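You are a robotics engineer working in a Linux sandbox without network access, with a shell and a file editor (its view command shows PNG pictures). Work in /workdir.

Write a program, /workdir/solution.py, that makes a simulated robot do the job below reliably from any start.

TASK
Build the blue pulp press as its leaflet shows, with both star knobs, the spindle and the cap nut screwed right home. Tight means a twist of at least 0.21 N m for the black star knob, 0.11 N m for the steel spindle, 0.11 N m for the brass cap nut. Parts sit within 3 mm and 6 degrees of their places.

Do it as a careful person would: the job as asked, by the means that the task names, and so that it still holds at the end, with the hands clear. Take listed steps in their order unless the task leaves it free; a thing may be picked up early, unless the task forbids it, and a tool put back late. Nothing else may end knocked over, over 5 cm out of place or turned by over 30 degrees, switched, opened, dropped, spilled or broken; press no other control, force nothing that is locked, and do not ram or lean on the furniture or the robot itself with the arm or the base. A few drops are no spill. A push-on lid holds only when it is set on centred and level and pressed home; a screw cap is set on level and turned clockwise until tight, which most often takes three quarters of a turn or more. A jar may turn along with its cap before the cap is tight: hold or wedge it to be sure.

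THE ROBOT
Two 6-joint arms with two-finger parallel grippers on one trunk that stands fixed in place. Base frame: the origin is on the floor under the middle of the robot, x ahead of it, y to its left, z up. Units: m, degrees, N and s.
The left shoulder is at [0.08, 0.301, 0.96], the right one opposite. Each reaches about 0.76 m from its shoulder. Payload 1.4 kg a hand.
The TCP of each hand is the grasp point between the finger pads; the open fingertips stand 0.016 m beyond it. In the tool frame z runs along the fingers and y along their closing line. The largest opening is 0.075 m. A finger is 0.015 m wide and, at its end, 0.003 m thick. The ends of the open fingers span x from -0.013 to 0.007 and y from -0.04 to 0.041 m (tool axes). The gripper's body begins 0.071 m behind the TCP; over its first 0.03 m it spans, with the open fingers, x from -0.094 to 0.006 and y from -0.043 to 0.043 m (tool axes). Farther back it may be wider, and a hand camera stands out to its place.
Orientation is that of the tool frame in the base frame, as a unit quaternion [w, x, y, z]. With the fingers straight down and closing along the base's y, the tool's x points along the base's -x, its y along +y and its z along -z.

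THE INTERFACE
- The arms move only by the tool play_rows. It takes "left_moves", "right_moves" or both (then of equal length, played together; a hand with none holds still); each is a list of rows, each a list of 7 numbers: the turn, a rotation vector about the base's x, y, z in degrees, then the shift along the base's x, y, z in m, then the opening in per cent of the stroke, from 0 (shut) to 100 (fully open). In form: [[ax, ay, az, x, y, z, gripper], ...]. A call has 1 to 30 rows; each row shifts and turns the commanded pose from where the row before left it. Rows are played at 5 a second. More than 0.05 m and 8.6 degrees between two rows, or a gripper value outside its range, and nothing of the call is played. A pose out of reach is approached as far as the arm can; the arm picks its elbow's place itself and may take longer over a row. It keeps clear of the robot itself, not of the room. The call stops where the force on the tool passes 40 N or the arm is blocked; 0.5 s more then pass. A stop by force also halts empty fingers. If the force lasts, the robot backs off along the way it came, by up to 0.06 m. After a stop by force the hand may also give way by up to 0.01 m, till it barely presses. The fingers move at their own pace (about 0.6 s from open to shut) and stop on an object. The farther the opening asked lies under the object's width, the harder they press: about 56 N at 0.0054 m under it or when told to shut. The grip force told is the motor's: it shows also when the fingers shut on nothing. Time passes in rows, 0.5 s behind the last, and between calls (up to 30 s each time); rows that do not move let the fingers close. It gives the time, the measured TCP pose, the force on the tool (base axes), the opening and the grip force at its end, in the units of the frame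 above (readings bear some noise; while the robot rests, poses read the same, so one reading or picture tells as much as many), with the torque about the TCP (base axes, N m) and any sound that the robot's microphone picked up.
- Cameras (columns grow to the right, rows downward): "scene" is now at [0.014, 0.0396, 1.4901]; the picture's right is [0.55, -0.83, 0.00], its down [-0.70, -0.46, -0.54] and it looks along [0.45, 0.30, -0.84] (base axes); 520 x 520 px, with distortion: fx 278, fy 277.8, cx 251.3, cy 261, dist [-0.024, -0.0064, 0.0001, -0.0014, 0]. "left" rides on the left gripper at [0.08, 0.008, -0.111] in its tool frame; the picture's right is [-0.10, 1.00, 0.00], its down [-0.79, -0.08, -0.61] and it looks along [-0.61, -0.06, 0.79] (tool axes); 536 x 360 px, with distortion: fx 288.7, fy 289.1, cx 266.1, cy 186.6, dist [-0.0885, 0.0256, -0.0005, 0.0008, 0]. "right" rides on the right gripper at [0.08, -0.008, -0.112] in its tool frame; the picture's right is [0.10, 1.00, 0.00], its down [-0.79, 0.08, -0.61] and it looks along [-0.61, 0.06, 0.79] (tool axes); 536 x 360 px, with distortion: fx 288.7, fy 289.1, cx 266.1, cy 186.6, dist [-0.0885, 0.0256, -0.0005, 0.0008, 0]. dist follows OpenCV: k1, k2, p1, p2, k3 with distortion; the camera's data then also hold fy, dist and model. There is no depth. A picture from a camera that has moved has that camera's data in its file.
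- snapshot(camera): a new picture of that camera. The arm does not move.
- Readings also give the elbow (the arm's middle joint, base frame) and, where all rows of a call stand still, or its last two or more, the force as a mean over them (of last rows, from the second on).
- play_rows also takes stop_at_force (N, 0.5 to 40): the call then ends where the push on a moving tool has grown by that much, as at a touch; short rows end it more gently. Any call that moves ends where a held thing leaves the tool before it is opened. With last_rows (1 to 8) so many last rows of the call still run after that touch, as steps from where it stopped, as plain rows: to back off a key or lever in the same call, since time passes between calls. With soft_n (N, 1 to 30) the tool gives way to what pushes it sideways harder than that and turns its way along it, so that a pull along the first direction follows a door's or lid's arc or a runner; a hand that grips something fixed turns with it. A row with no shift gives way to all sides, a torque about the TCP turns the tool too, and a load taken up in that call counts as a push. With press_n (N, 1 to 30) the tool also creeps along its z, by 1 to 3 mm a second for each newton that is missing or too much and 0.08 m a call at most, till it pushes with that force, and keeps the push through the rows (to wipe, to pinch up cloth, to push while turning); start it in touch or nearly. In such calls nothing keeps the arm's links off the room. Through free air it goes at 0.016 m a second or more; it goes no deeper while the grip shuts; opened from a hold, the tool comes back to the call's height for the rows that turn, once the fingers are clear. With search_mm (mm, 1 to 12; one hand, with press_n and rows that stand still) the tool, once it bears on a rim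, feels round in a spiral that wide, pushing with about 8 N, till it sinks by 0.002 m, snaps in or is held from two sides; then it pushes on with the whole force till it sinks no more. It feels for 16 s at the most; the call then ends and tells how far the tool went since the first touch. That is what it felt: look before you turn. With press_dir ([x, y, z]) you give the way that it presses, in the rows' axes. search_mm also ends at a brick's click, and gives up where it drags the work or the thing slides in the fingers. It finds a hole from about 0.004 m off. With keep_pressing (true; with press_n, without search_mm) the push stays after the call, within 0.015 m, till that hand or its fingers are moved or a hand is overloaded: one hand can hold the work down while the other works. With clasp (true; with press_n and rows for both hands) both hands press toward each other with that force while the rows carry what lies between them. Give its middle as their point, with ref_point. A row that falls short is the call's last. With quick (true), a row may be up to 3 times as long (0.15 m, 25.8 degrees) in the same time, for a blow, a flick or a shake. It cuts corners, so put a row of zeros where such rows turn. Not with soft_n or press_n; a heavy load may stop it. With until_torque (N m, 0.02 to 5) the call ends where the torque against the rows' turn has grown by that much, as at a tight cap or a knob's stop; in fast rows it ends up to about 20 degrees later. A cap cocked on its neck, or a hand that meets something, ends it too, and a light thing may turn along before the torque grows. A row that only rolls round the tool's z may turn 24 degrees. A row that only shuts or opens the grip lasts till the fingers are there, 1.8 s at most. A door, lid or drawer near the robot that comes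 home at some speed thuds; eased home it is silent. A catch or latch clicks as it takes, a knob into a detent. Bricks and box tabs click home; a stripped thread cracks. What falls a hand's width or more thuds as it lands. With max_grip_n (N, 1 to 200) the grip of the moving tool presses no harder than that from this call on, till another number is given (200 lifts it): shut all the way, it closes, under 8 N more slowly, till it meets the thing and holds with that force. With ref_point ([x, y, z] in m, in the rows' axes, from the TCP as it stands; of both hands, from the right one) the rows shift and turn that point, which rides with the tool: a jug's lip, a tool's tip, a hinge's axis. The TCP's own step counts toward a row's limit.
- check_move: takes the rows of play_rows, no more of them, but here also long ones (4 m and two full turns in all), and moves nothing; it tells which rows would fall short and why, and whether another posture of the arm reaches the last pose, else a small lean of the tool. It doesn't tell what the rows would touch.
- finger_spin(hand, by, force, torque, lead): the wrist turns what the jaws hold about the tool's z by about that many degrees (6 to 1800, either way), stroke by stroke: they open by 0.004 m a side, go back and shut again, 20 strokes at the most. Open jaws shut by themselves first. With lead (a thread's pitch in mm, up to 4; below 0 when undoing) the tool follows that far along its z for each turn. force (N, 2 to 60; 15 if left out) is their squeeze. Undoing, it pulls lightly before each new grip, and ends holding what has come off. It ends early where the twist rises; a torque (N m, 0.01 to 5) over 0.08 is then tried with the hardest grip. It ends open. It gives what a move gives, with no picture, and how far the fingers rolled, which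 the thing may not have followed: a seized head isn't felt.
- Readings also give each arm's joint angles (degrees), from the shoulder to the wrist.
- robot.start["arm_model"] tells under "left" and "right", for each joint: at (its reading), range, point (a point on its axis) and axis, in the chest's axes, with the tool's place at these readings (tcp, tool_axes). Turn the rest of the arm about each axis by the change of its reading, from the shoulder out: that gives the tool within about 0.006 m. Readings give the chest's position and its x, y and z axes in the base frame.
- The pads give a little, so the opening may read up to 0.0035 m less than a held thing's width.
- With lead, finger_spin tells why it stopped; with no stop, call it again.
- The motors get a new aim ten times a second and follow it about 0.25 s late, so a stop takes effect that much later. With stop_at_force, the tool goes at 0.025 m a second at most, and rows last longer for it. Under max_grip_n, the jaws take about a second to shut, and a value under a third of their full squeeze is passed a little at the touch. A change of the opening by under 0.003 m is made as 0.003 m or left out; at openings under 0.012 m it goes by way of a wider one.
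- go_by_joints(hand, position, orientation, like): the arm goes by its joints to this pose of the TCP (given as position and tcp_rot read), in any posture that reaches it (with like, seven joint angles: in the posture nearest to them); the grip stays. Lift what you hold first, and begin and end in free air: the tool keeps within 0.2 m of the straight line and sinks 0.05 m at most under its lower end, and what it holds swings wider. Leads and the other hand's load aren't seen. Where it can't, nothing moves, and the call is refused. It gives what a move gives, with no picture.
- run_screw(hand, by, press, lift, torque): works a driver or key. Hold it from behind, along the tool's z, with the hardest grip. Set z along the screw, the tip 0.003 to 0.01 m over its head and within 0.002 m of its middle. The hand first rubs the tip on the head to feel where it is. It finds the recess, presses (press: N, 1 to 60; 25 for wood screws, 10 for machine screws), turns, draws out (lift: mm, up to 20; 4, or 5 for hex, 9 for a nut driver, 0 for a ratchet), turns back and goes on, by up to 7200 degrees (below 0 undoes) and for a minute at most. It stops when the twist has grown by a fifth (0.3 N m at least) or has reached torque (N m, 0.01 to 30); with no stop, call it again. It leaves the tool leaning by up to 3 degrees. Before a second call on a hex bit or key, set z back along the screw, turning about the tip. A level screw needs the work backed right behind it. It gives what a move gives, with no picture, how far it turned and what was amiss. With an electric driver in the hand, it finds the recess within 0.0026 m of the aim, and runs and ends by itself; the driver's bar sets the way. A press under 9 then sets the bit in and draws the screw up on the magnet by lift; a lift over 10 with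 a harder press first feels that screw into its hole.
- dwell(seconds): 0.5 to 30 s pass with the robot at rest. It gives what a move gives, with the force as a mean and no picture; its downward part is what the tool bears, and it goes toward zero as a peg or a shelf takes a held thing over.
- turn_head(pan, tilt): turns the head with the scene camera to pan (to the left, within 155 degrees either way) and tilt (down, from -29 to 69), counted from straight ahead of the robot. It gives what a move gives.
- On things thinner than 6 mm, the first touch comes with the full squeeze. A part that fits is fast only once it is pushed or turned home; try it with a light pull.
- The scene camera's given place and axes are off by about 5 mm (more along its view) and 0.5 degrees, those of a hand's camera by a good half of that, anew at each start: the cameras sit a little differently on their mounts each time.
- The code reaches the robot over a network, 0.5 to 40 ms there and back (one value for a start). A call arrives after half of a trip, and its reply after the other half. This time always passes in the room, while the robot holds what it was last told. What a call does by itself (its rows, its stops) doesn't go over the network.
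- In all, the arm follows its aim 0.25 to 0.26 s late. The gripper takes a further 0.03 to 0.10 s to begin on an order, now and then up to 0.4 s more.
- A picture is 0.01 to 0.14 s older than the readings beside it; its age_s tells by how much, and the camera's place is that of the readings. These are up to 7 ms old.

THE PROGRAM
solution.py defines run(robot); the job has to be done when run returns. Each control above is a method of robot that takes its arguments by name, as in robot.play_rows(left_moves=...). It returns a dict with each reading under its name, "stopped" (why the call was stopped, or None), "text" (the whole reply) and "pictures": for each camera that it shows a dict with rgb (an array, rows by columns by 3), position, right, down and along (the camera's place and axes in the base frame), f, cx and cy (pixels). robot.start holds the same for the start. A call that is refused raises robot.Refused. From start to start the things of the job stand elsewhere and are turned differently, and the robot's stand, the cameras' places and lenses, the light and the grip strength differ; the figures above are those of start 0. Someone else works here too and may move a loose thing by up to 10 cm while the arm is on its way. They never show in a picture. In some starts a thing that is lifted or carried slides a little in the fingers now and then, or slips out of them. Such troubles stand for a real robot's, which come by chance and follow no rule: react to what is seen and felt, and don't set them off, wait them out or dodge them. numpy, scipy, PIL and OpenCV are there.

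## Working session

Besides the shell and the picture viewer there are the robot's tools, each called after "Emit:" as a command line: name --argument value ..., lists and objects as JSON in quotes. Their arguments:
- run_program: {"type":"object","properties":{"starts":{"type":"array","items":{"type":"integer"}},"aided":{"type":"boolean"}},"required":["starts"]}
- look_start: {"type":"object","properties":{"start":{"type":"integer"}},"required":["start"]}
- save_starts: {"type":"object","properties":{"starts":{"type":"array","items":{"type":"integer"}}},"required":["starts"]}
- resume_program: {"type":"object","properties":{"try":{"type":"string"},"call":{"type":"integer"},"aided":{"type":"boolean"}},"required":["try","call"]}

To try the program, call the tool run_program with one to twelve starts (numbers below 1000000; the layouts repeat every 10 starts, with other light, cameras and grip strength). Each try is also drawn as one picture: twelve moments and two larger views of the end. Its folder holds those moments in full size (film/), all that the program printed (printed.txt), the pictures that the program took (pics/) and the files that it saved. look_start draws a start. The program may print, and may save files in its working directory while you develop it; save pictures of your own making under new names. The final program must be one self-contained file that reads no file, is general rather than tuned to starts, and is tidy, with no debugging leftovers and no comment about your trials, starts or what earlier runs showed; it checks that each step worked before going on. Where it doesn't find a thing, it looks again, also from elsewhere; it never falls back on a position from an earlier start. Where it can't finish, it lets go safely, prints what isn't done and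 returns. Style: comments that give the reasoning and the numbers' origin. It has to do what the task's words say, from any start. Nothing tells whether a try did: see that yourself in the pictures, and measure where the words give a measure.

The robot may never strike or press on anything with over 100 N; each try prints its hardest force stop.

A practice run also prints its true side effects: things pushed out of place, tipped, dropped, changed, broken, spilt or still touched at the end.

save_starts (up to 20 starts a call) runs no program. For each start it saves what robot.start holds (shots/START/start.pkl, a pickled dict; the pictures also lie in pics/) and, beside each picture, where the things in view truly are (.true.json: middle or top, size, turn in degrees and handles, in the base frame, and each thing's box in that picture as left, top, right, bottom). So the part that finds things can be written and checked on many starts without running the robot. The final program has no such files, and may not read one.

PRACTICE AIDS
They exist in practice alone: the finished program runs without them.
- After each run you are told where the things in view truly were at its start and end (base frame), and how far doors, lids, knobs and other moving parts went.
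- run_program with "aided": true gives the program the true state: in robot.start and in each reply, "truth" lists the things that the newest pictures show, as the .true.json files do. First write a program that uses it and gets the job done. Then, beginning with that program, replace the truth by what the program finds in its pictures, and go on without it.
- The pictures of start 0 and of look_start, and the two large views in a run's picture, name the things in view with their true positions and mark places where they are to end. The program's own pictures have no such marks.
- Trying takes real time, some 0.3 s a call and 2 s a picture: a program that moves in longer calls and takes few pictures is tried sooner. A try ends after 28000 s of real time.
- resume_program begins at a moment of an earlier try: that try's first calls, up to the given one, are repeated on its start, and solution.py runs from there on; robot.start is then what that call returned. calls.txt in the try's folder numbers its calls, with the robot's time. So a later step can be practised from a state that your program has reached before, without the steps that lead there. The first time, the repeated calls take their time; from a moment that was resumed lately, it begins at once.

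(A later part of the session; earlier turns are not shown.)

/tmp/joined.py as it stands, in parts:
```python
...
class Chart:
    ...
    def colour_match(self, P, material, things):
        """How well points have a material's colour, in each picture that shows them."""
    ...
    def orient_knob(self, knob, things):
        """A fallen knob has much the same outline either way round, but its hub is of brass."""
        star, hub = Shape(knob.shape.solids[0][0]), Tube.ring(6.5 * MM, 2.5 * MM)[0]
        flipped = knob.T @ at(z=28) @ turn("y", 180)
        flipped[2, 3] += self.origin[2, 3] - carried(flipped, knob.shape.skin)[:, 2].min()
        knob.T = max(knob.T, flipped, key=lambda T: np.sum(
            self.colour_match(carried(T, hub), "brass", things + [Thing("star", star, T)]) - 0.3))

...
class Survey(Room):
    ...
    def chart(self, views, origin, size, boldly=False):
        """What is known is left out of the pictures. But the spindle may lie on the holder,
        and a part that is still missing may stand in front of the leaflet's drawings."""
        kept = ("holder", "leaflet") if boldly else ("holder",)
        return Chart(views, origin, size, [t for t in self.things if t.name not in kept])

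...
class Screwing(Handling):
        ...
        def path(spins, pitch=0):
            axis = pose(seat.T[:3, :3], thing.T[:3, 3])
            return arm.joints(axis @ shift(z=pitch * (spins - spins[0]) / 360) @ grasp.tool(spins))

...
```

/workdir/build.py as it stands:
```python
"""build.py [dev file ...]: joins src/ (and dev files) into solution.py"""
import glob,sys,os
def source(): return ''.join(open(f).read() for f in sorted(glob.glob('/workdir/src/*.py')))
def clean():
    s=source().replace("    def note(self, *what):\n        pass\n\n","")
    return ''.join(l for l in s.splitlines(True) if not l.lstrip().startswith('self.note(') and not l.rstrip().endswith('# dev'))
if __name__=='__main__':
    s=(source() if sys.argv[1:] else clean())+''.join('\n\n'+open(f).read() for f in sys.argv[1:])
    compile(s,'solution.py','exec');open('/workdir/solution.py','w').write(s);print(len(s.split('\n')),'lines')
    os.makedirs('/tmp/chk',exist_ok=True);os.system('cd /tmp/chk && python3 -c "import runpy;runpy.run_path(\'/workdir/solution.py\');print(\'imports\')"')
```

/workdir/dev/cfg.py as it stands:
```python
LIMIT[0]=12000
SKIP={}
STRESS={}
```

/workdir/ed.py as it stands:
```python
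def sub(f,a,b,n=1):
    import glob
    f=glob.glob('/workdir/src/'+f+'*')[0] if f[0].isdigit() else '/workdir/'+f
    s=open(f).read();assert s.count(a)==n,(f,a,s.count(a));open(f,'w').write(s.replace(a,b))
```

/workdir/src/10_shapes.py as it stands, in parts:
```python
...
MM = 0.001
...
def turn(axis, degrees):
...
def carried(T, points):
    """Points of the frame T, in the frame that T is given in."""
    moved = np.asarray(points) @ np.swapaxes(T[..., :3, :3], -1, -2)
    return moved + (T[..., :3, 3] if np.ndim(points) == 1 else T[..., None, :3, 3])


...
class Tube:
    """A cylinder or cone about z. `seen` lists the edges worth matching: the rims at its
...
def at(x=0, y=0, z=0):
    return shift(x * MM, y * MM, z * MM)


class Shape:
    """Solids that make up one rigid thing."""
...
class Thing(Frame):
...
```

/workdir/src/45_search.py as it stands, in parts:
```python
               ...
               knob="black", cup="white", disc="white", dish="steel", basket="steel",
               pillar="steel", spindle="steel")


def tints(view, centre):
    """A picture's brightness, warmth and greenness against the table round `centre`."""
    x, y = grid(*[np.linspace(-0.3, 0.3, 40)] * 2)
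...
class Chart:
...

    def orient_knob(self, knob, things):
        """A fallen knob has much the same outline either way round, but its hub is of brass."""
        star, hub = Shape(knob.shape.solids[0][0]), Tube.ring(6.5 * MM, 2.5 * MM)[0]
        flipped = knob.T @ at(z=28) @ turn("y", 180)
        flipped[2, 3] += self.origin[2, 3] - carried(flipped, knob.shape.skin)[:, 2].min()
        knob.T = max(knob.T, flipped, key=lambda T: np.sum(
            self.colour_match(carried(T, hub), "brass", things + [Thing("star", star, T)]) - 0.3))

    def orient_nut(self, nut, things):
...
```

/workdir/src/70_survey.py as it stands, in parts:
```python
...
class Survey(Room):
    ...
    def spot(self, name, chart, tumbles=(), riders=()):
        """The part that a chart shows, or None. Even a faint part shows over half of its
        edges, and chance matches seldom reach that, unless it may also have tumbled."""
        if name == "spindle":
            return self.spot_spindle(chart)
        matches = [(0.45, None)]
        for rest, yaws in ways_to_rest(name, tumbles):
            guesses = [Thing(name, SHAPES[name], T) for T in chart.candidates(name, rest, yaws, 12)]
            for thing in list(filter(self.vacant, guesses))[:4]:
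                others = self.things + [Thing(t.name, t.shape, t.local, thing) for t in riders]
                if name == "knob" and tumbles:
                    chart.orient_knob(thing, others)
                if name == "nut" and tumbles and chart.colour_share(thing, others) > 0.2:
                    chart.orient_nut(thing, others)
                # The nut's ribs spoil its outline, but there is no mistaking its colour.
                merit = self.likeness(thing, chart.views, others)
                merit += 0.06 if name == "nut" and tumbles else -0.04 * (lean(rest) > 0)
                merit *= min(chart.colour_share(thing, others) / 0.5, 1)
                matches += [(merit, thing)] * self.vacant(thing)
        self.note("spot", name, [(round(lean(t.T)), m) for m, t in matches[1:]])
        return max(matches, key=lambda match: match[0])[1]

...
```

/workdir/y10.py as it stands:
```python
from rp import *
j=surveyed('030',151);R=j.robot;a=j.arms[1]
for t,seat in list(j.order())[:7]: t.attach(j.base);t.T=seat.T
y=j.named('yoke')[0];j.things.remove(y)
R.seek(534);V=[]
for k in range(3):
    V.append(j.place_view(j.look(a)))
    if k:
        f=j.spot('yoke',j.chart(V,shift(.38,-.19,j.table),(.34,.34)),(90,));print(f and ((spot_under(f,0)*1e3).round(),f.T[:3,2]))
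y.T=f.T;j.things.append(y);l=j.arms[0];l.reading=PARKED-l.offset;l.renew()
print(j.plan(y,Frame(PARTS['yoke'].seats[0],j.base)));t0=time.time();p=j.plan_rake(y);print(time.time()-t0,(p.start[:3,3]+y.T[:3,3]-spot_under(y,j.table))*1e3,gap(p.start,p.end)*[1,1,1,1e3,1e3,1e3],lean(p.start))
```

```bash
cd /workdir && cat src/85_screwing.py src/90_run.py src/60_room.py
```

```text
# ------------------------------------------------------------------------------ screwing
# The tilted hand swings round the part's axis, lets go, swings back and grips again.

LIGHT_GRIP, FIRM_GRIP = 15, 45      # N; the first slips at about 0.2 N m, and so strips no thread
DOWNWARD = np.array([0, 0, 0, 0, 0, -2.0])      # N, to let a thread catch
WRIST_FRICTION = 0.2    # N m: the most that the twist reads while a part turns freely
WIND_UP = 0.045         # N m for each degree that the aim runs ahead of a part that is stuck


class Screwing(Handling):

    def screw(self, thing, seat):
        """Runs a part down in quick, light strokes. Within the pictures' error of its seat,
        or where it stops sinking, it is turned step by step with a firm grip till it's tight."""
        part = PARTS[thing.name]
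        pitch, limit = part.pitch * MM, WRIST_FRICTION + 2 * part.tight
        arm, grasp, spins = self.plan_strokes(thing, seat)
        self.surround(arm, thing, grasp, spins[0] - spin_of(thing, seat.T), 0.014)

        def path(spins, pitch=0):
            axis = pose(seat.T[:3, :3], thing.T[:3, 3])
            return arm.joints(axis @ shift(z=pitch * (spins - spins[0]) / 360) @ grasp.tool(spins))

        def spin():
            middle = spins.mean()
            off = inverse(seat.T) @ arm.hand.T @ inverse(grasp.tool(middle))
            return middle + bearing(off[:3, 0])

        bias, turned, unseen, seen = np.zeros(6), 0, 0, height(thing, seat)
        stalled = resisted = False
        while True:
            if turned > 360 * (part.thread / part.pitch + 4):
                raise Mishap(f"the {thing.name} turns and turns")
            to_go = 360 * (height(thing, seat) - 0.4 * MM) / pitch
            firm = stalled or to_go < 30
            arm.grip(0, FIRM_GRIP if firm else LIGHT_GRIP)
            if abs(arm.opening - part.width * MM) > 5 * MM:
                raise Mishap(f"the fingers missed the {thing.name}")
            start = aim = spin()
            try:
                if not firm:
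                    end = max(spins[-1], start - to_go)
                    arm.move(path(np.linspace(start, end, len(spins)), pitch),
                             1.2, False, 2, DOWNWARD)
                while firm and aim > spins[-1] and (arm.twist < limit or aim == start):
                    aim -= np.clip((limit + 0.05 - max(arm.twist, 0)) / WIND_UP,
                                   2, 4 if resisted else 8)
                    arm.play(arm.aims_along(path(np.array([start, aim]), pitch)[1:], DOWNWARD), 2)
                    self.note("step", start - aim, start - spin(), arm.twist)
                # Tight is what a fresh grip turns no farther than the pads give, or ride
                # over one of the nut's ten ribs.
                resisted = arm.twist > (limit if firm else WRIST_FRICTION)
                tight = firm and resisted and start - spin() < 32
            except Halted:
                resisted, tight = True, False       # the part has forced the fingers off it
            angle = start - spin()
            self.note("stroke", firm, resisted, angle, arm.twist, arm.opening, height(thing, seat))
            drop = min(pitch * angle / 360, max(height(thing, seat), 0))
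            thing.T = thing.T @ shift(z=-drop) @ turn("z", -angle)
            turned, unseen = turned + max(angle, 30), unseen + max(angle, 30)
            if firm or resisted:
                arm.relax()
            arm.grip(grasp.gape(0.014))
            if not tight:
                Q = path(np.linspace(spin(), spins[0], len(spins)))
                arm.move(Q + np.outer(np.linspace(0, 1, len(Q)), bias), 1.2, False, 1)
                bias += 0.5 * (Q[-1] - arm.q).clip(-1, 1)
            stalled = firm or resisted
            if resisted or unseen > 300:
                arm.play([], 2)
                thing.T = upright(thing, seat, height(thing, seat))
                self.eye_on(arm, thing, 1)
                self.note("high", gap(seat.T, thing.T))
                sunk, seen = seen - height(thing, seat), height(thing, seat)
                stalled = resisted or (seen < 2 * MM and sunk < 0.4 * pitch * unseen / 360)
                unseen = 0
            if tight:
                break
            ready = arm.pose(path(spins[:1])[0])
            if norm(gap(arm.hand.T, ready)[3:]) > CAUGHT:
                raise Mishap("the fingers have caught on the press")
            if np.abs(gap(arm.hand.T, ready) / FAIR).max() > 2.2:
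                arm.rebase()
                arm.trim(ready, FAIR * [1, 1, 2, 1.6, 1.6, 0.6], PINCH, 4)
        arm.rise(top(thing) - carried(arm.hand.T, PINCH)[2] + 0.035)
        self.check_seat([arm], thing, seat, 0)


# ------------------------------------------------------------------------------- the job

class Job(Screwing):

    def __init__(self, robot):
        super().__init__(robot)
        self.placed, self.started = [], set()

    def order(self):
        """The parts and their seats, in the order of the leaflet."""
        hosts = {"base": self.base}
        for name, part in PARTS.items():
            if self.lacking(name):
                raise Mishap(f"a {name} is nowhere to be seen")
            # Of two like parts, each goes to the rod on its own side.
            alike = sorted(self.named(name), key=lambda t: t.T[:3, 3] @ self.base.T[:3, 0])
            for thing, place in zip(alike, part.seats):
                yield thing, Frame(place, hosts[part.host])
                hosts[name] = thing

    def hemmed_in(self, steps):
        """The parts that no hand will get at with ease, once the press has grown to their turn."""
        places, found = {thing: thing.local for thing, _ in steps}, []
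        for thing, seat in steps:
            found += [thing] * int(self.holds(thing, thing.T).max() < 0.12)
            thing.local = seat.T
        for thing, place in places.items():
            thing.local = place
        return found

    def build(self):
        steps = list(self.order())
        awkward = self.hemmed_in(steps)
        for thing, seat in steps:
            if thing in awkward:
                self.persevere(
                    lambda: thing not in self.hemmed_in(steps) or self.fetch(thing, seat),
                    thing, seat, 9)
        for thing, seat in steps:
            if not self.persevere(lambda: self.advance(thing, seat), thing, seat, 12):
                raise Mishap(f"the {thing.name} could not be fitted")
            self.placed.append(thing.name)

    def persevere(self, step, thing, seat, tries):
        """Repeats a step till it reports success, starting afresh after each mishap."""
        trouble, self.setbacks = None, 0
        for _ in range(tries):
            try:
                if trouble:
                    self.recover(thing, seat)
                    trouble = None
                if step():
                    return True
            except Mishap as mishap:
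                trouble, self.setbacks = mishap, self.setbacks + 1
                print(f"{mishap}; trying again".capitalize())
                self.note("mishap", mishap)
                if isinstance(mishap, Lost):
                    self.missing.add(mishap.thing)
        if trouble:
            self.recover(thing, seat)
        return False

    def fetch(self, thing, seat):
        """Moves a part to a handier place before its turn. Tells whether that is all that
        can be done for it now."""
        place, host = seat.local, PARTS[thing.name].host
        while host != "base":       # its hosts are not in their places yet
            place, host = PARTS[host].seats[0] @ place, PARTS[host].host
        carry = self.plan(thing, Frame(place, self.base), early=True)
        if carry:
            self.take(carry)
            self.set_down(carry)
            return True
        pull = self.plan_rake(thing)
        if pull:
            self.rake(thing, pull)
        return not pull

    def advance(self, thing, seat):
        """One carry, and the screwing if it was the last. Tells whether the part is home."""
        if thing not in self.started:
            carry = self.plan(thing, seat)
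            if carry is None:
                pull = not thing.parent and self.plan_rake(thing)
                if not pull:
                    raise Lost(thing, f"no hand gets at the {thing.name}")
                self.rake(thing, pull)
                return False
            self.take(carry)
            if carry.stop is not None:
                self.set_down(carry)
                return False
            self.insert(carry, seat)
            self.started.add(thing)
        if PARTS[thing.name].thread:
            self.screw(thing, seat)
        return True

    def free_hand(self, arm, seat):
        """Gets a hand out of a tight spot, and notices if it has lost its part."""
        thing, rise = arm.held, 0.04
        if thing:
            arm.play([], 4)     # fingers that have lost their part take a moment to shut
        if thing and arm.opening < arm.gripped / 2:
            thing.attach(None)
            arm.held = None
            self.missing.add(thing)
        elif thing and near_seat(thing, seat):
            rise = max(PARTS[thing.name].entry * MM + 0.02 - height(thing, seat), 0.01)
        if not arm.held and arm.asked == 0:
            arm.grip(arm.opening + 0.012)
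        if self.clearance(arm, arm.q[None], arm.riders())[0] < ROOMY - MM:
            arm.rise(rise)

    def recover(self, part, seat):
        """Empties the hands, and looks for whatever is not where it was thought to be."""
        self.vouched = None
        for arm in self.arms:
            self.free_hand(arm, seat)
        for arm in self.arms:
            if arm.held:
                self.park(self.other(arm))
                try:
                    self.check_hold(arm)
                except Mishap:
                    self.missing.add(arm.held)
                if arm.held.name in TUMBLES:
                    self.missing.add(arm.held)      # it may have been taken the wrong way up
                aside = self.plan(arm.held, seat, self.carry)
                if aside is None:
                    raise Mishap(f"there is no room to put the {arm.held.name} down")
                self.set_down(aside)
        while self.missing:
            thing = min(self.missing, key=self.things.index)
            self.started.discard(thing)
            believed = thing.T
            if not (thing is part and near_seat(thing, seat) and self.find_at_seat(thing, seat)):
                self.find_again(thing)
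            elif self.sits(thing, seat, PARTS[thing.name].thread * MM):
                self.settle(thing, seat, PARTS[thing.name].thread * MM)
                self.started.add(thing)
            self.missing.discard(thing)
            if norm(gap(believed, thing.T)[3:]) < 0.01:
                self.vouched = thing
        if self.setbacks % 3 == 0 and not part.parent and self.holds(part, part.T).max() < 0.5:
            # Three setbacks with a part that is hard to get at: it had better lie elsewhere.
            pull = self.plan_rake(part)
            if pull:
                self.rake(part, pull)

    def finish(self):
        """Leaves the hands empty and clear, and says what isn't done."""
        for arm in self.arms:
            for _ in range(3):
                try:
                    self.let_go(arm)
                    self.draw_back()
                    self.park(arm)
                    break
                except Mishap as mishap:
                    print(f"While clearing away: {mishap}")
        wanted = collections.Counter({name: len(part.seats) for name, part in PARTS.items()})
        undone = list((wanted - collections.Counter(self.placed)).elements())
        print("Not done: " + ", ".join(undone) if undone else "The press is built.")

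    def let_go(self, arm):
        """Lowers what a hand still holds till something bears it, and opens the fingers."""
        while arm.held:
            before = arm.hand.T[2, 3]
            with contextlib.suppress(Halted):
                arm.move(arm.line(shift(z=-0.015) @ arm.hand.T), 0.2, free=False)
            if before - arm.hand.T[2, 3] < 0.008:
                self.release(arm, None, 0.05)
        if arm.asked == 0:
            arm.grip(arm.opening + 0.012)


def run(robot):
    job = Job(robot)
    try:
        job.survey()
        job.build()
    except Mishap as mishap:
        print(f"Gave up: {mishap}")
    finally:
        job.finish()


# ------------------------------------------------------------ finding a way through the room

LOWEST_FLOOR = -4 * MM      # the table's height is known better than any thing's place
ROOMY = 0.025       # clearance on the way: at speed the hand strays by a good centimetre
PARKED = np.array([0, -35, 100, 80, 90, 0.0])   # folded over the shoulder, out of all views


class Room:
    """What stands where, and how the arms get about between it."""

    def __init__(self, robot):
        self.robot = robot
        self.arms = [Arm(robot, name) for name in SIDES]
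        self.head = Frame(camera_pose(robot.start["pictures"]["scene"]))
        self.things, self.clutter, self.fences = [], None, []
        self.missing = set()        # things that are not where they are thought to be
        self.bench = None           # points where there is sure to be table
        self.table = 0.74           # a usual table; the first pictures measure it
        self.floor = ROD_TOP * MM   # till it is surveyed, things this high may stand anywhere
        self.dice = np.random.default_rng(0)

    def note(self, *what):
        pass

    def other(self, arm):
        return self.arms[arm is self.arms[0]]

    def look(self, arm=None):
        """A picture from an arm's hand, or else from the head."""
        name = arm.name if arm else "scene"
        picture = self.robot.snapshot(camera=name)["pictures"][name]
        return View(picture, Frame(arm.mount, arm.hand) if arm else self.head,
                    *self.in_the_way(arm))

    def in_the_way(self, looking):
        hands, balls = [TRUNK], [np.zeros((0, 4))]
        for arm in self.arms:
            hands.append(Thing("hand", hand_shape(arm.opening), np.eye(4), arm.hand))
            if arm is not looking:
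                centres, radii = arm.balls(arm.q)
                balls.append(np.c_[centres, radii + 3 * MM])
        return hands, np.concatenate(balls)

    def clearance(self, *args, **options):
        return self.rooms(*args, **options).min((1, 2))

    def rooms(self, arm, Q, riders, ignore=(), alone=False):
        """At each of the joint angles Q, the room of each of the arm's balls, up to ROOMY:
        over the floor, and to all else."""
        centres, radii = arm.balls(Q, riders)
        P, r = centres.reshape(-1, 3), np.tile(radii, len(Q))
        over_floor, room = np.minimum(
            P[:, 2] - self.table - r - [[self.floor], [LOWEST_FLOOR]], ROOMY)
        for thing in self.things + [TRUNK]:
            if thing is not arm.held and thing not in ignore:
                T, shape = thing.T, thing.shape
                near = norm(P - carried(T, shape.centre)) < shape.radius + r + room
                if near.any():
                    room[near] = np.minimum(
                        room[near], shape.distance(carried(inverse(T), P[near])) - r[near])
        for outward, bottles, wall in self.fences:
            out = P @ outward + r
            over = P[:, 2] - r - self.table - 0.1
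            room = np.minimum(room, np.minimum(wall - out, np.maximum(bottles - out, over)))
        if self.clutter:
            low = P[:, 2] - r < self.clutter.maxes[2] + ROOMY
            room[low] = np.minimum(room[low], self.clutter.query(
                P[low], distance_upper_bound=0.08)[0] - r[low] - 5 * MM)
        if not alone:
            # 20 mm more for the other arm, or the robot would take avoiding action itself.
            other = self.other(arm)
            C, R = other.balls(other.q, finger_balls(other.opening)[::3])
            near = (np.abs(P - P.clip(C.min(0), C.max(0))).max(1) < r + 0.09)
            room[near] = np.minimum(room[near], (cdist(P[near], C) - R).min(1) - r[near] - 0.02)
        return np.stack([over_floor, room], 1).reshape(len(Q), len(radii), 2)

    def route(self, arm, goal, riders, roomy):
        """Corners of a clear path to the joint angles `goal`, or None. Detours are drawn at
        random, upwards and towards the shoulder only: no picture vouches for the far side."""
        ends = np.array([arm.q, goal])
        tips = arm.pose(ends)[:, :3, 3]
        # Near an end in a tight spot, the room has only to grow with the distance. But nothing
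        # may come closer than 3 mm that is not so close already.
        tight = self.rooms(arm, ends, riders)
        tight = np.minimum(tight, np.maximum(tight.min(1, keepdims=True), 6 * MM)) - 3 * MM

        def clear(Q):
            growth = 12 * roomy * np.maximum(cdist(arm.pose(Q)[:, :3, 3], tips) - 0.03, 0)
            need = np.minimum((tight + growth[..., None, None]).min(1), roomy - MM)
            return (self.rooms(arm, Q, riders) >= need).all((1, 2))

        def passable(a, b):
            n = 3 + int(np.abs(b - a) @ [0.5, 0.5, 0.4, 0.25, 0.2, 0.15] / 0.7)
            Q = np.linspace(a, b, n)
            return clear(Q[2::5]).all() and clear(Q).all()

        def shortest(Q):
            Q = np.r_[ends, Q]
            length, checked = cdist(*[Q * [1, 1, 0.8, 0.5, 0.4, 0.3]] * 2) + 3, set()
            while (before := dijkstra(length, indices=0, return_predecessors=True)[1])[1] >= 0:
                nodes = [1]
                while nodes[0] != 0:
                    nodes.insert(0, before[nodes[0]])
                for a, b in zip(nodes, nodes[1:]):
                    if (a, b) not in checked and not passable(Q[a], Q[b]):
                        length[a, b] = length[b, a] = np.inf
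                        break
                    checked.add((a, b))
                else:
                    return list(Q[nodes[1:]])
            return None

        if tight[1].min() < -5 * MM:
            return None
        if passable(*ends):
            return [goal]
        n = 400
        shares = self.dice.uniform(-0.6, 1.6, (n, 1)).clip(0, 1)
        T = arm.pose(ends[0] + shares * (ends[1] - ends[0]))
        swing = turn("z", bearing(T[:, :3, 3] - shoulder(arm.side)))[:, :3, :3]
        step = self.dice.uniform([-1, -0.4, -0.1], [0.1, 0.4, 1], (n, 3))
        step *= self.dice.uniform(0.03, 0.3, (n, 1))
        T[:, :3, 3] += (swing @ step[..., None])[..., 0]
        over_ends = shift(z=np.array([0.03, 0.06, 0.1, 0.14, 0.18]))[:, None] @ arm.pose(ends)
        Q = arm.joints(np.r_[over_ends.reshape(-1, 4, 4), T])
        Q = Q[arm.leeway(Q) > 4]
        Q = Q[clear(Q)]
        if arm.held and len(Q):
            # A part may slip at any time, so detours over the table come first.
            spots = carried(arm.pose(Q) @ arm.held.local, arm.held.shape.centre)[:, :2]
            Q = Q[np.argsort(cdist(spots, self.bench[:, :2]).min(1) > 0.015, kind="stable")]
        folded = [PARKED + [q[0], 0, 0, 0, 0, 0] for q in ends]
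        return shortest(Q[:24]) or shortest(np.r_[Q[:60], folded])

    def travel(self, arm, goal, gape=None, insist=True):
        """Goes to the joint angles `goal`, the slower the less room there is. Tells whether
        there was a way. Fingers that are to have a new `gape` close first but open last, since
        they may start from between the rods."""
        arm.stand = arm.usual_stand
        arm.renew()
        narrow = arm.opening if gape is None else min(gape, arm.opening)
        riders = arm.riders(narrow)
        corners = arm.leeway(goal) > 0 and self.route(arm, goal, riders, ROOMY)
        if not corners and insist and self.park(self.other(arm)):
            corners = self.route(arm, goal, riders, ROOMY)
        if not corners and (insist or goal is PARKED):
            corners = arm.leeway(goal) > -2 and self.route(arm, goal, riders, ROOMY / 2)
        if not corners and insist:
            raise Mishap(f"no clear way for the {arm.name} arm")
        if not corners:
            return False
        if narrow < arm.opening - MM:
            arm.grip(gape)
        if arm.asked and not arm.held:
            arm.rebase()
        for corner in corners:
            Q = np.linspace(arm.q, corner, 13)[1:]
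            pace = np.clip(self.clearance(arm, Q, riders) / ROOMY, 0.3, 0.7 if arm.held else 1)
            last = corner is corners[-1] and goal is not PARKED
            arm.move(Q, pace, free=last, rest=3 * last)
        if gape not in (None, arm.asked):
            arm.grip(gape)
        return True

    def park(self, arm):
        """Folds an arm away; tells whether it moved."""
        return np.abs(arm.q - PARKED).max() > 5 and self.travel(arm, PARKED, insist=False)

    def draw_back(self, rise=0.04):
        """Lifts any hand that is close to something."""
        for arm in self.arms:
            if self.clearance(arm, arm.q[None], arm.riders())[0] < ROOMY - MM:
                arm.rise(rise)

    def vantages(self, arm, target, near, far, n=12000):
        """Random clear joint angles from which the open hand's camera faces a point, with the
        cameras' poses. The point lies above the fingertips in the picture, or between them."""
        draw = lambda low, high: self.dice.uniform(low, high, n)
        heading = bearing(target - shoulder(arm.side)) + draw(-80, 80)
        T = (turn("z", heading) @ turn("y", -draw(-20, 65)) @ turn("x", draw(-15, 15)) @ DOWN)
        up = draw(-0.1, 0.45)
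        ray = unit(np.c_[draw(-1, 1) * np.where(up > 0.25, 0.35, 0.08), -up, np.ones(n)])
        T[:, :3, 3] = target - (T @ arm.mount @ shift(*(ray.T * draw(near, far))))[:, :3, 3]
        Q = arm.joints(T)
        Q = Q[(arm.leeway(Q) > 6) & (Q[:, 1] > PARKED[1] - 10)][:1000]
        Q = Q[self.clearance(arm, Q, finger_balls(WIDEST)) >= ROOMY - MM][:400]
        return Q, arm.pose(Q) @ arm.mount

    def take_post(self, arm, Q):
        """Goes with open fingers to the first of the joint angles Q that there is a way to."""
        return any(self.travel(arm, q, WIDEST, insist=False) for q in Q)

    def share_in_view(self, arm, cameras, P):
        """For each pose of a hand's camera, the share of the points that it would show past
        its own fingers. The picture spans 40 degrees to each side and 30 upwards."""
        C = carried(inverse(cameras), P).reshape(-1, 3)
        shown = (np.abs(C[:, :2]) < C[:, 2:] * [0.85, 0.58]).all(1)
        shown[shown] = ~hand_shape(WIDEST).hides(carried(arm.mount, C[shown]), arm.mount[:3, 3])
        return shown.reshape(len(cameras), len(P)).mean(1)
```

```bash
cd /workdir && cat y1.py rp.py ed.py && python3 y1.py 030_start151 534 535 536 2>&1 | tail -3
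```

```text
"""y1.py run i j ...: sheet of a try's own pictures (by index among snapshots; negative from the end); or list"""
import sys,glob,cv2,numpy as np,os
d='/workdir/runs/'+sys.argv[1]
F=sorted(glob.glob(d+'/pics/*.png'),key=lambda f:(int(os.path.basename(f).split('_')[0]),f))
if len(sys.argv)==2: print(' '.join(os.path.basename(f)[:-4].replace('_left','L').replace('_right','R').replace('_scene','S') for f in F));sys.exit()
by={int(os.path.basename(f).split('_')[0]):f for f in F}
ims=[]
for a in sys.argv[2:]:
    f=by[int(a)] if int(a)>=0 else F[int(a)]
    im=cv2.resize(cv2.imread(f),(536,360));cv2.putText(im,os.path.basename(f),(5,15),0,.5,(0,0,255),1);ims.append(im)
n=3 if len(ims)>4 else 2
while len(ims)%n: ims.append(0*ims[0])
cv2.imwrite('/tmp/a.png',np.vstack([np.hstack(ims[i:i+n]) for i in range(0,len(ims),n)]))
"""replay of a try's pictures: R=Replay(run,start); s=R.job(); s.survey()"""
from off import *
import solution as S
class End(Exception):pass
class Replay:
    class Refused(Exception):pass
    def __init__(s,run,n):
        s.start=pickle.load(open(f'/workdir/shots/{n}/start.pkl','rb'));s.d=f'/workdir/runs/{run}_start{n}/pics/'
        s.F=sorted([(int(os.path.basename(f).split('_')[0]),os.path.basename(f).split('_')[1][:-4]) for f in glob.glob(s.d+'*.png')])[3:];s.i=0
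    def seek(s,n): s.i=[a for a,b in s.F].index(n)
    def pic(s,n,c):
        p=json.load(open(s.d+'%03d_%s.json'%(n,c)));p['dist']=np.array(p['dist'],float);p['rgb']=cv2.imread(s.d+'%03d_%s.png'%(n,c))[:,:,::-1].copy();return p
    def turn_head(s,**k):pass
    def job(s):
        j=J(s);j.nominal={a.name:a.mount for a in j.arms};return j
def put(j,arm,p):
    T=camera_pose(p)@inverse(j.nominal[arm.name]);arm.reading=joints_for(arm.side,T);arm.trail=0;arm.renew()
class J(Job):
    quiet=False
    def note(s,kind,*a):
        if not s.quiet:print('  ',s.robot.F[s.robot.i-1],kind,*[np.round(x,3) if isinstance(x,(float,tuple)) else x for x in a if not isinstance(x,(View,Thing)) and not (isinstance(x,list) and x and isinstance(x[0],(View,Thing)))])
    def travel(s,arm,goal,gape=None,insist=True):
        arm.asked=arm.asked if gape is None else gape;arm.stand=arm.usual_stand;arm.reading=goal-arm.offset;arm.trail=0;arm.opening=arm.asked;arm.renew();return True
    def vantages(s,arm,target,near,far,n=12000):
        Q=np.array([PARKED]);return Q,arm.pose(Q)@arm.mount
    def look(s,arm=None):
        R=s.robot
        if R.i>=len(R.F):raise End()
        n,c=R.F[R.i];R.i+=1;p=R.pic(n,c)
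        if arm:
            if c!=arm.name:print('other arm',n,c);arm=s.other(arm)
            put(s,arm,p)
        return View(p,Frame(arm.mount,arm.hand) if arm else s.head,*s.in_the_way(arm))
import copyreg
class Pk(pickle.Pickler):
    def persistent_id(s,o):
        if isinstance(o,Shape):
            for k,v in SHAPES.items():
                if v is o:return 'S'+k
        if o is TRUNK:return 'T'
        if isinstance(o,Replay):return 'R'
def surveyed(run,n):
    R=Replay(run,n);f=f'/tmp/sv_{run}_{n}.pkl'
    if os.path.exists(f):
        j,R.i=load(f);j.robot=R
        for a in j.arms:a.robot=R
        return j
    j=R.job();j.survey();Pk(open(f,'wb')).dump((j,R.i));return j
def show(j): print([(t.name,(carried(t.T,t.shape.centre)*1e3).round().astype(int).tolist(),round(bearing(t.T[:3,0]))) for t in j.things])
if __name__=='__main__':
    import rp
    for n in sys.argv[2:]:
        j=rp.surveyed(sys.argv[1],int(n));print(n,j.robot.F[j.robot.i-1]);show(j)
def sub(f,a,b,n=1):
    import glob
    f=glob.glob('/workdir/src/'+f+'*')[0] if f[0].isdigit() else '/workdir/'+f
    s=open(f).read();assert s.count(a)==n,(f,a,s.count(a));open(f,'w').write(s.replace(a,b))
    f=by[int(a)] if int(a)>=0 else F[int(a)]
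      ~~^^^^^^^^
KeyError: 535
```

```bash
cd /workdir && python3 y1.py 030_start151 | tr ' ' '\n' | tail -25 | tr '\n' ' '; python3 - <<'E'
import glob,os
F=sorted(int(os.path.basename(f).split('_')[0]) for f in glob.glob('/workdir/runs/030_start151/pics/*.png'))
i=F.index(534);print(F[i-3:i+6])
os.system('python3 y1.py 030_start151 %d %d %d %d'%tuple(F[i:i+4]))
E
```

```text
1120R 1123R 1126R 1129R 1134L 1137L 1142R 1145R 1148R 1151R 1154R 1157R 1160R 1165L 1168L 1174R 1177R 1180R 1183R 1188L 1191L 1196R 1199R 1202R 1205R [515, 517, 525, 534, 538, 542, 547, 551, 556]
```

View /tmp/a.png

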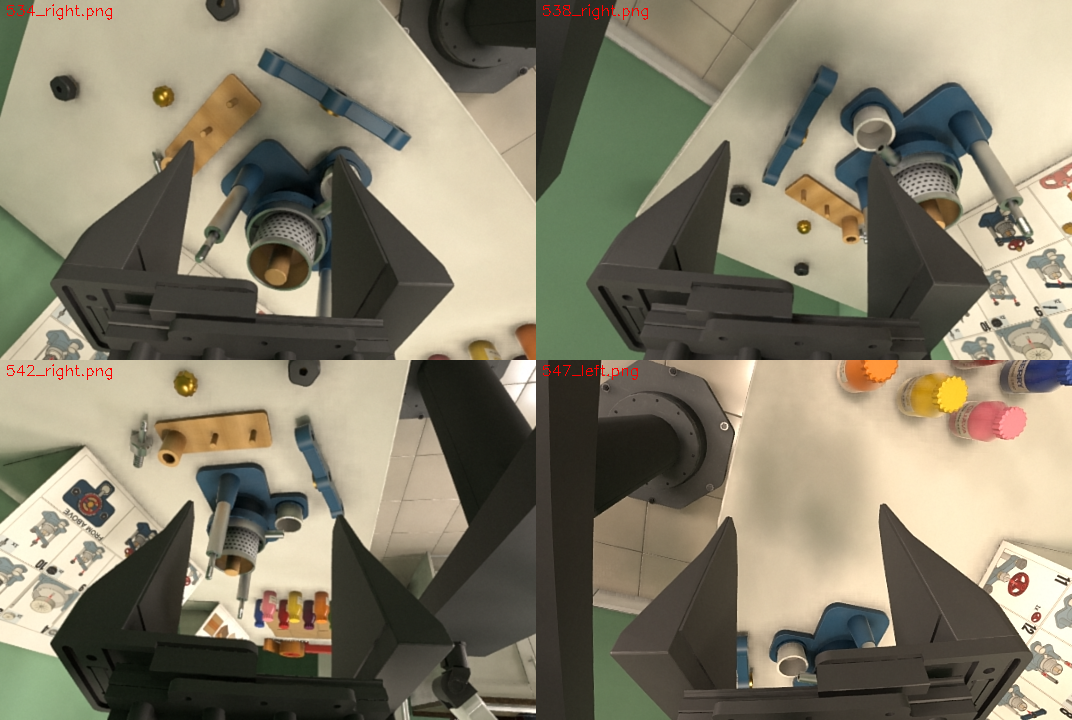

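```bash
cd /workdir && python3 - <<'E'
from ed import sub
sub('45','''    def orient_knob(self, knob, things):
        """A fallen knob has much the same outline either way round, but its hub is of brass."""
        star, hub = Shape(knob.shape.solids[0][0]), Tube.ring(6.5 * MM, 2.5 * MM)[0]
        flipped = knob.T @ at(z=28) @ turn("y", 180)
        flipped[2, 3] += self.origin[2, 3] - carried(flipped, knob.shape.skin)[:, 2].min()
        knob.T = max(knob.T, flipped, key=lambda T: np.sum(
            self.colour_match(carried(T, hub), "brass", things + [Thing("star", star, T)]) - 0.3))
''','''    def orient_by_brass(self, thing, things):
        """A fallen knob or yoke has much the same outline either way round, but its brass
        stands out of one face only."""
        body, middle, radius, level, least = BRASS_RINGS[thing.name]
        body, ring = Shape(thing.shape.solids[body][0]), Tube.ring(radius * MM, level * MM)[0]
        flipped = thing.T @ at(z=2 * middle) @ turn("y", 180)
        flipped[2, 3] += self.origin[2, 3] - carried(flipped, thing.shape.skin)[:, 2].min()
        thing.T = max(thing.T, flipped, key=lambda T: np.sum(
            self.colour_match(carried(T, ring), "brass", things + [Thing("body", body, T)]) - least))
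''')
sub('45','''               pillar="steel", spindle="steel")
''','''               pillar="steel", spindle="steel")
# Which solid the brass stands out of, and the height of its middle; the radius and height of
# a ring in the brass (mm), and the share of it that has to look like brass.
BRASS_RINGS = dict(knob=(0, 14, 6.5, 2.5, 0.3), yoke=(2, 9, 11, 21, 0))
''')
sub('70','''                if name == "knob" and tumbles:
                    chart.orient_knob(thing, others)
''','''                if name in BRASS_RINGS and tumbles:
                    chart.orient_by_brass(thing, others)
''')
E
grep -n "def ring" -A8 src/10_shapes.py; python3 build.py dev/log.py dev/t_go.py dev/cfg.py; time python3 y10.py
```

```text
151:    def ring(r, z):
152-        a = 2 * np.pi * steps(2 * np.pi * r, 12)
153-        c, s = np.cos(a), np.sin(a)
154-        return np.c_[r * c, r * s, z + 0 * a], np.c_[-s, c, 0 * a]
155-
156-    def rims(self):
157-        for key, r, z in (("b", self.r0, self.z0), ("t", self.r1, self.z1),
158-                          ("o", self.bore, self.z1), ("u", self.bore, self.z0)):
159-            if key in self.seen and r > 0:
imports
3086 lines
   (538, 'right') spot yoke [(0, np.float64(0.3226276906684518)), (0, np.float64(0.22403491883361465)), (0, np.float64(0.1347052881938997)), (0, np.float64(0.041391539700459536)), (90, np.float64(0.72226869941103)), (90, np.float64(0.3282861793666616)), (90, np.float64(0.27313880737903656)), (90, np.float64(0.20210096287688553))]
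(array([ 371., -193.,    0.]), array([ 0.96,  0.28, -0.  ]))
   (542, 'right') spot yoke [(0, np.float64(0.3247629490525612)), (0, np.float64(0.20704236447859112)), (0, np.float64(0.17154689449855343)), (0, np.float64(0.11642471822664377)), (90, np.float64(0.7174649313791324)), (90, np.float64(0.30931226450578364)), (90, np.float64(0.3315566918761138)), (90, np.float64(0.2009693298073222))]
(array([ 371., -193.,    0.]), array([ 0.96,  0.28, -0.  ]))
None
   (542, 'right') rake False 1.0 [-38.0, -11.0, 0.0] [-20.0, 26.0, -65.0, 25.0, 3.0, 1.0]
2.538705587387085 [22.9   9.37 28.59] [ -2.47   8.45   0.   -38.4  -11.21  -0.81] 153.8614373902372
real	0m6.988s
user	0m9.700s
sys	0m0.144s
```

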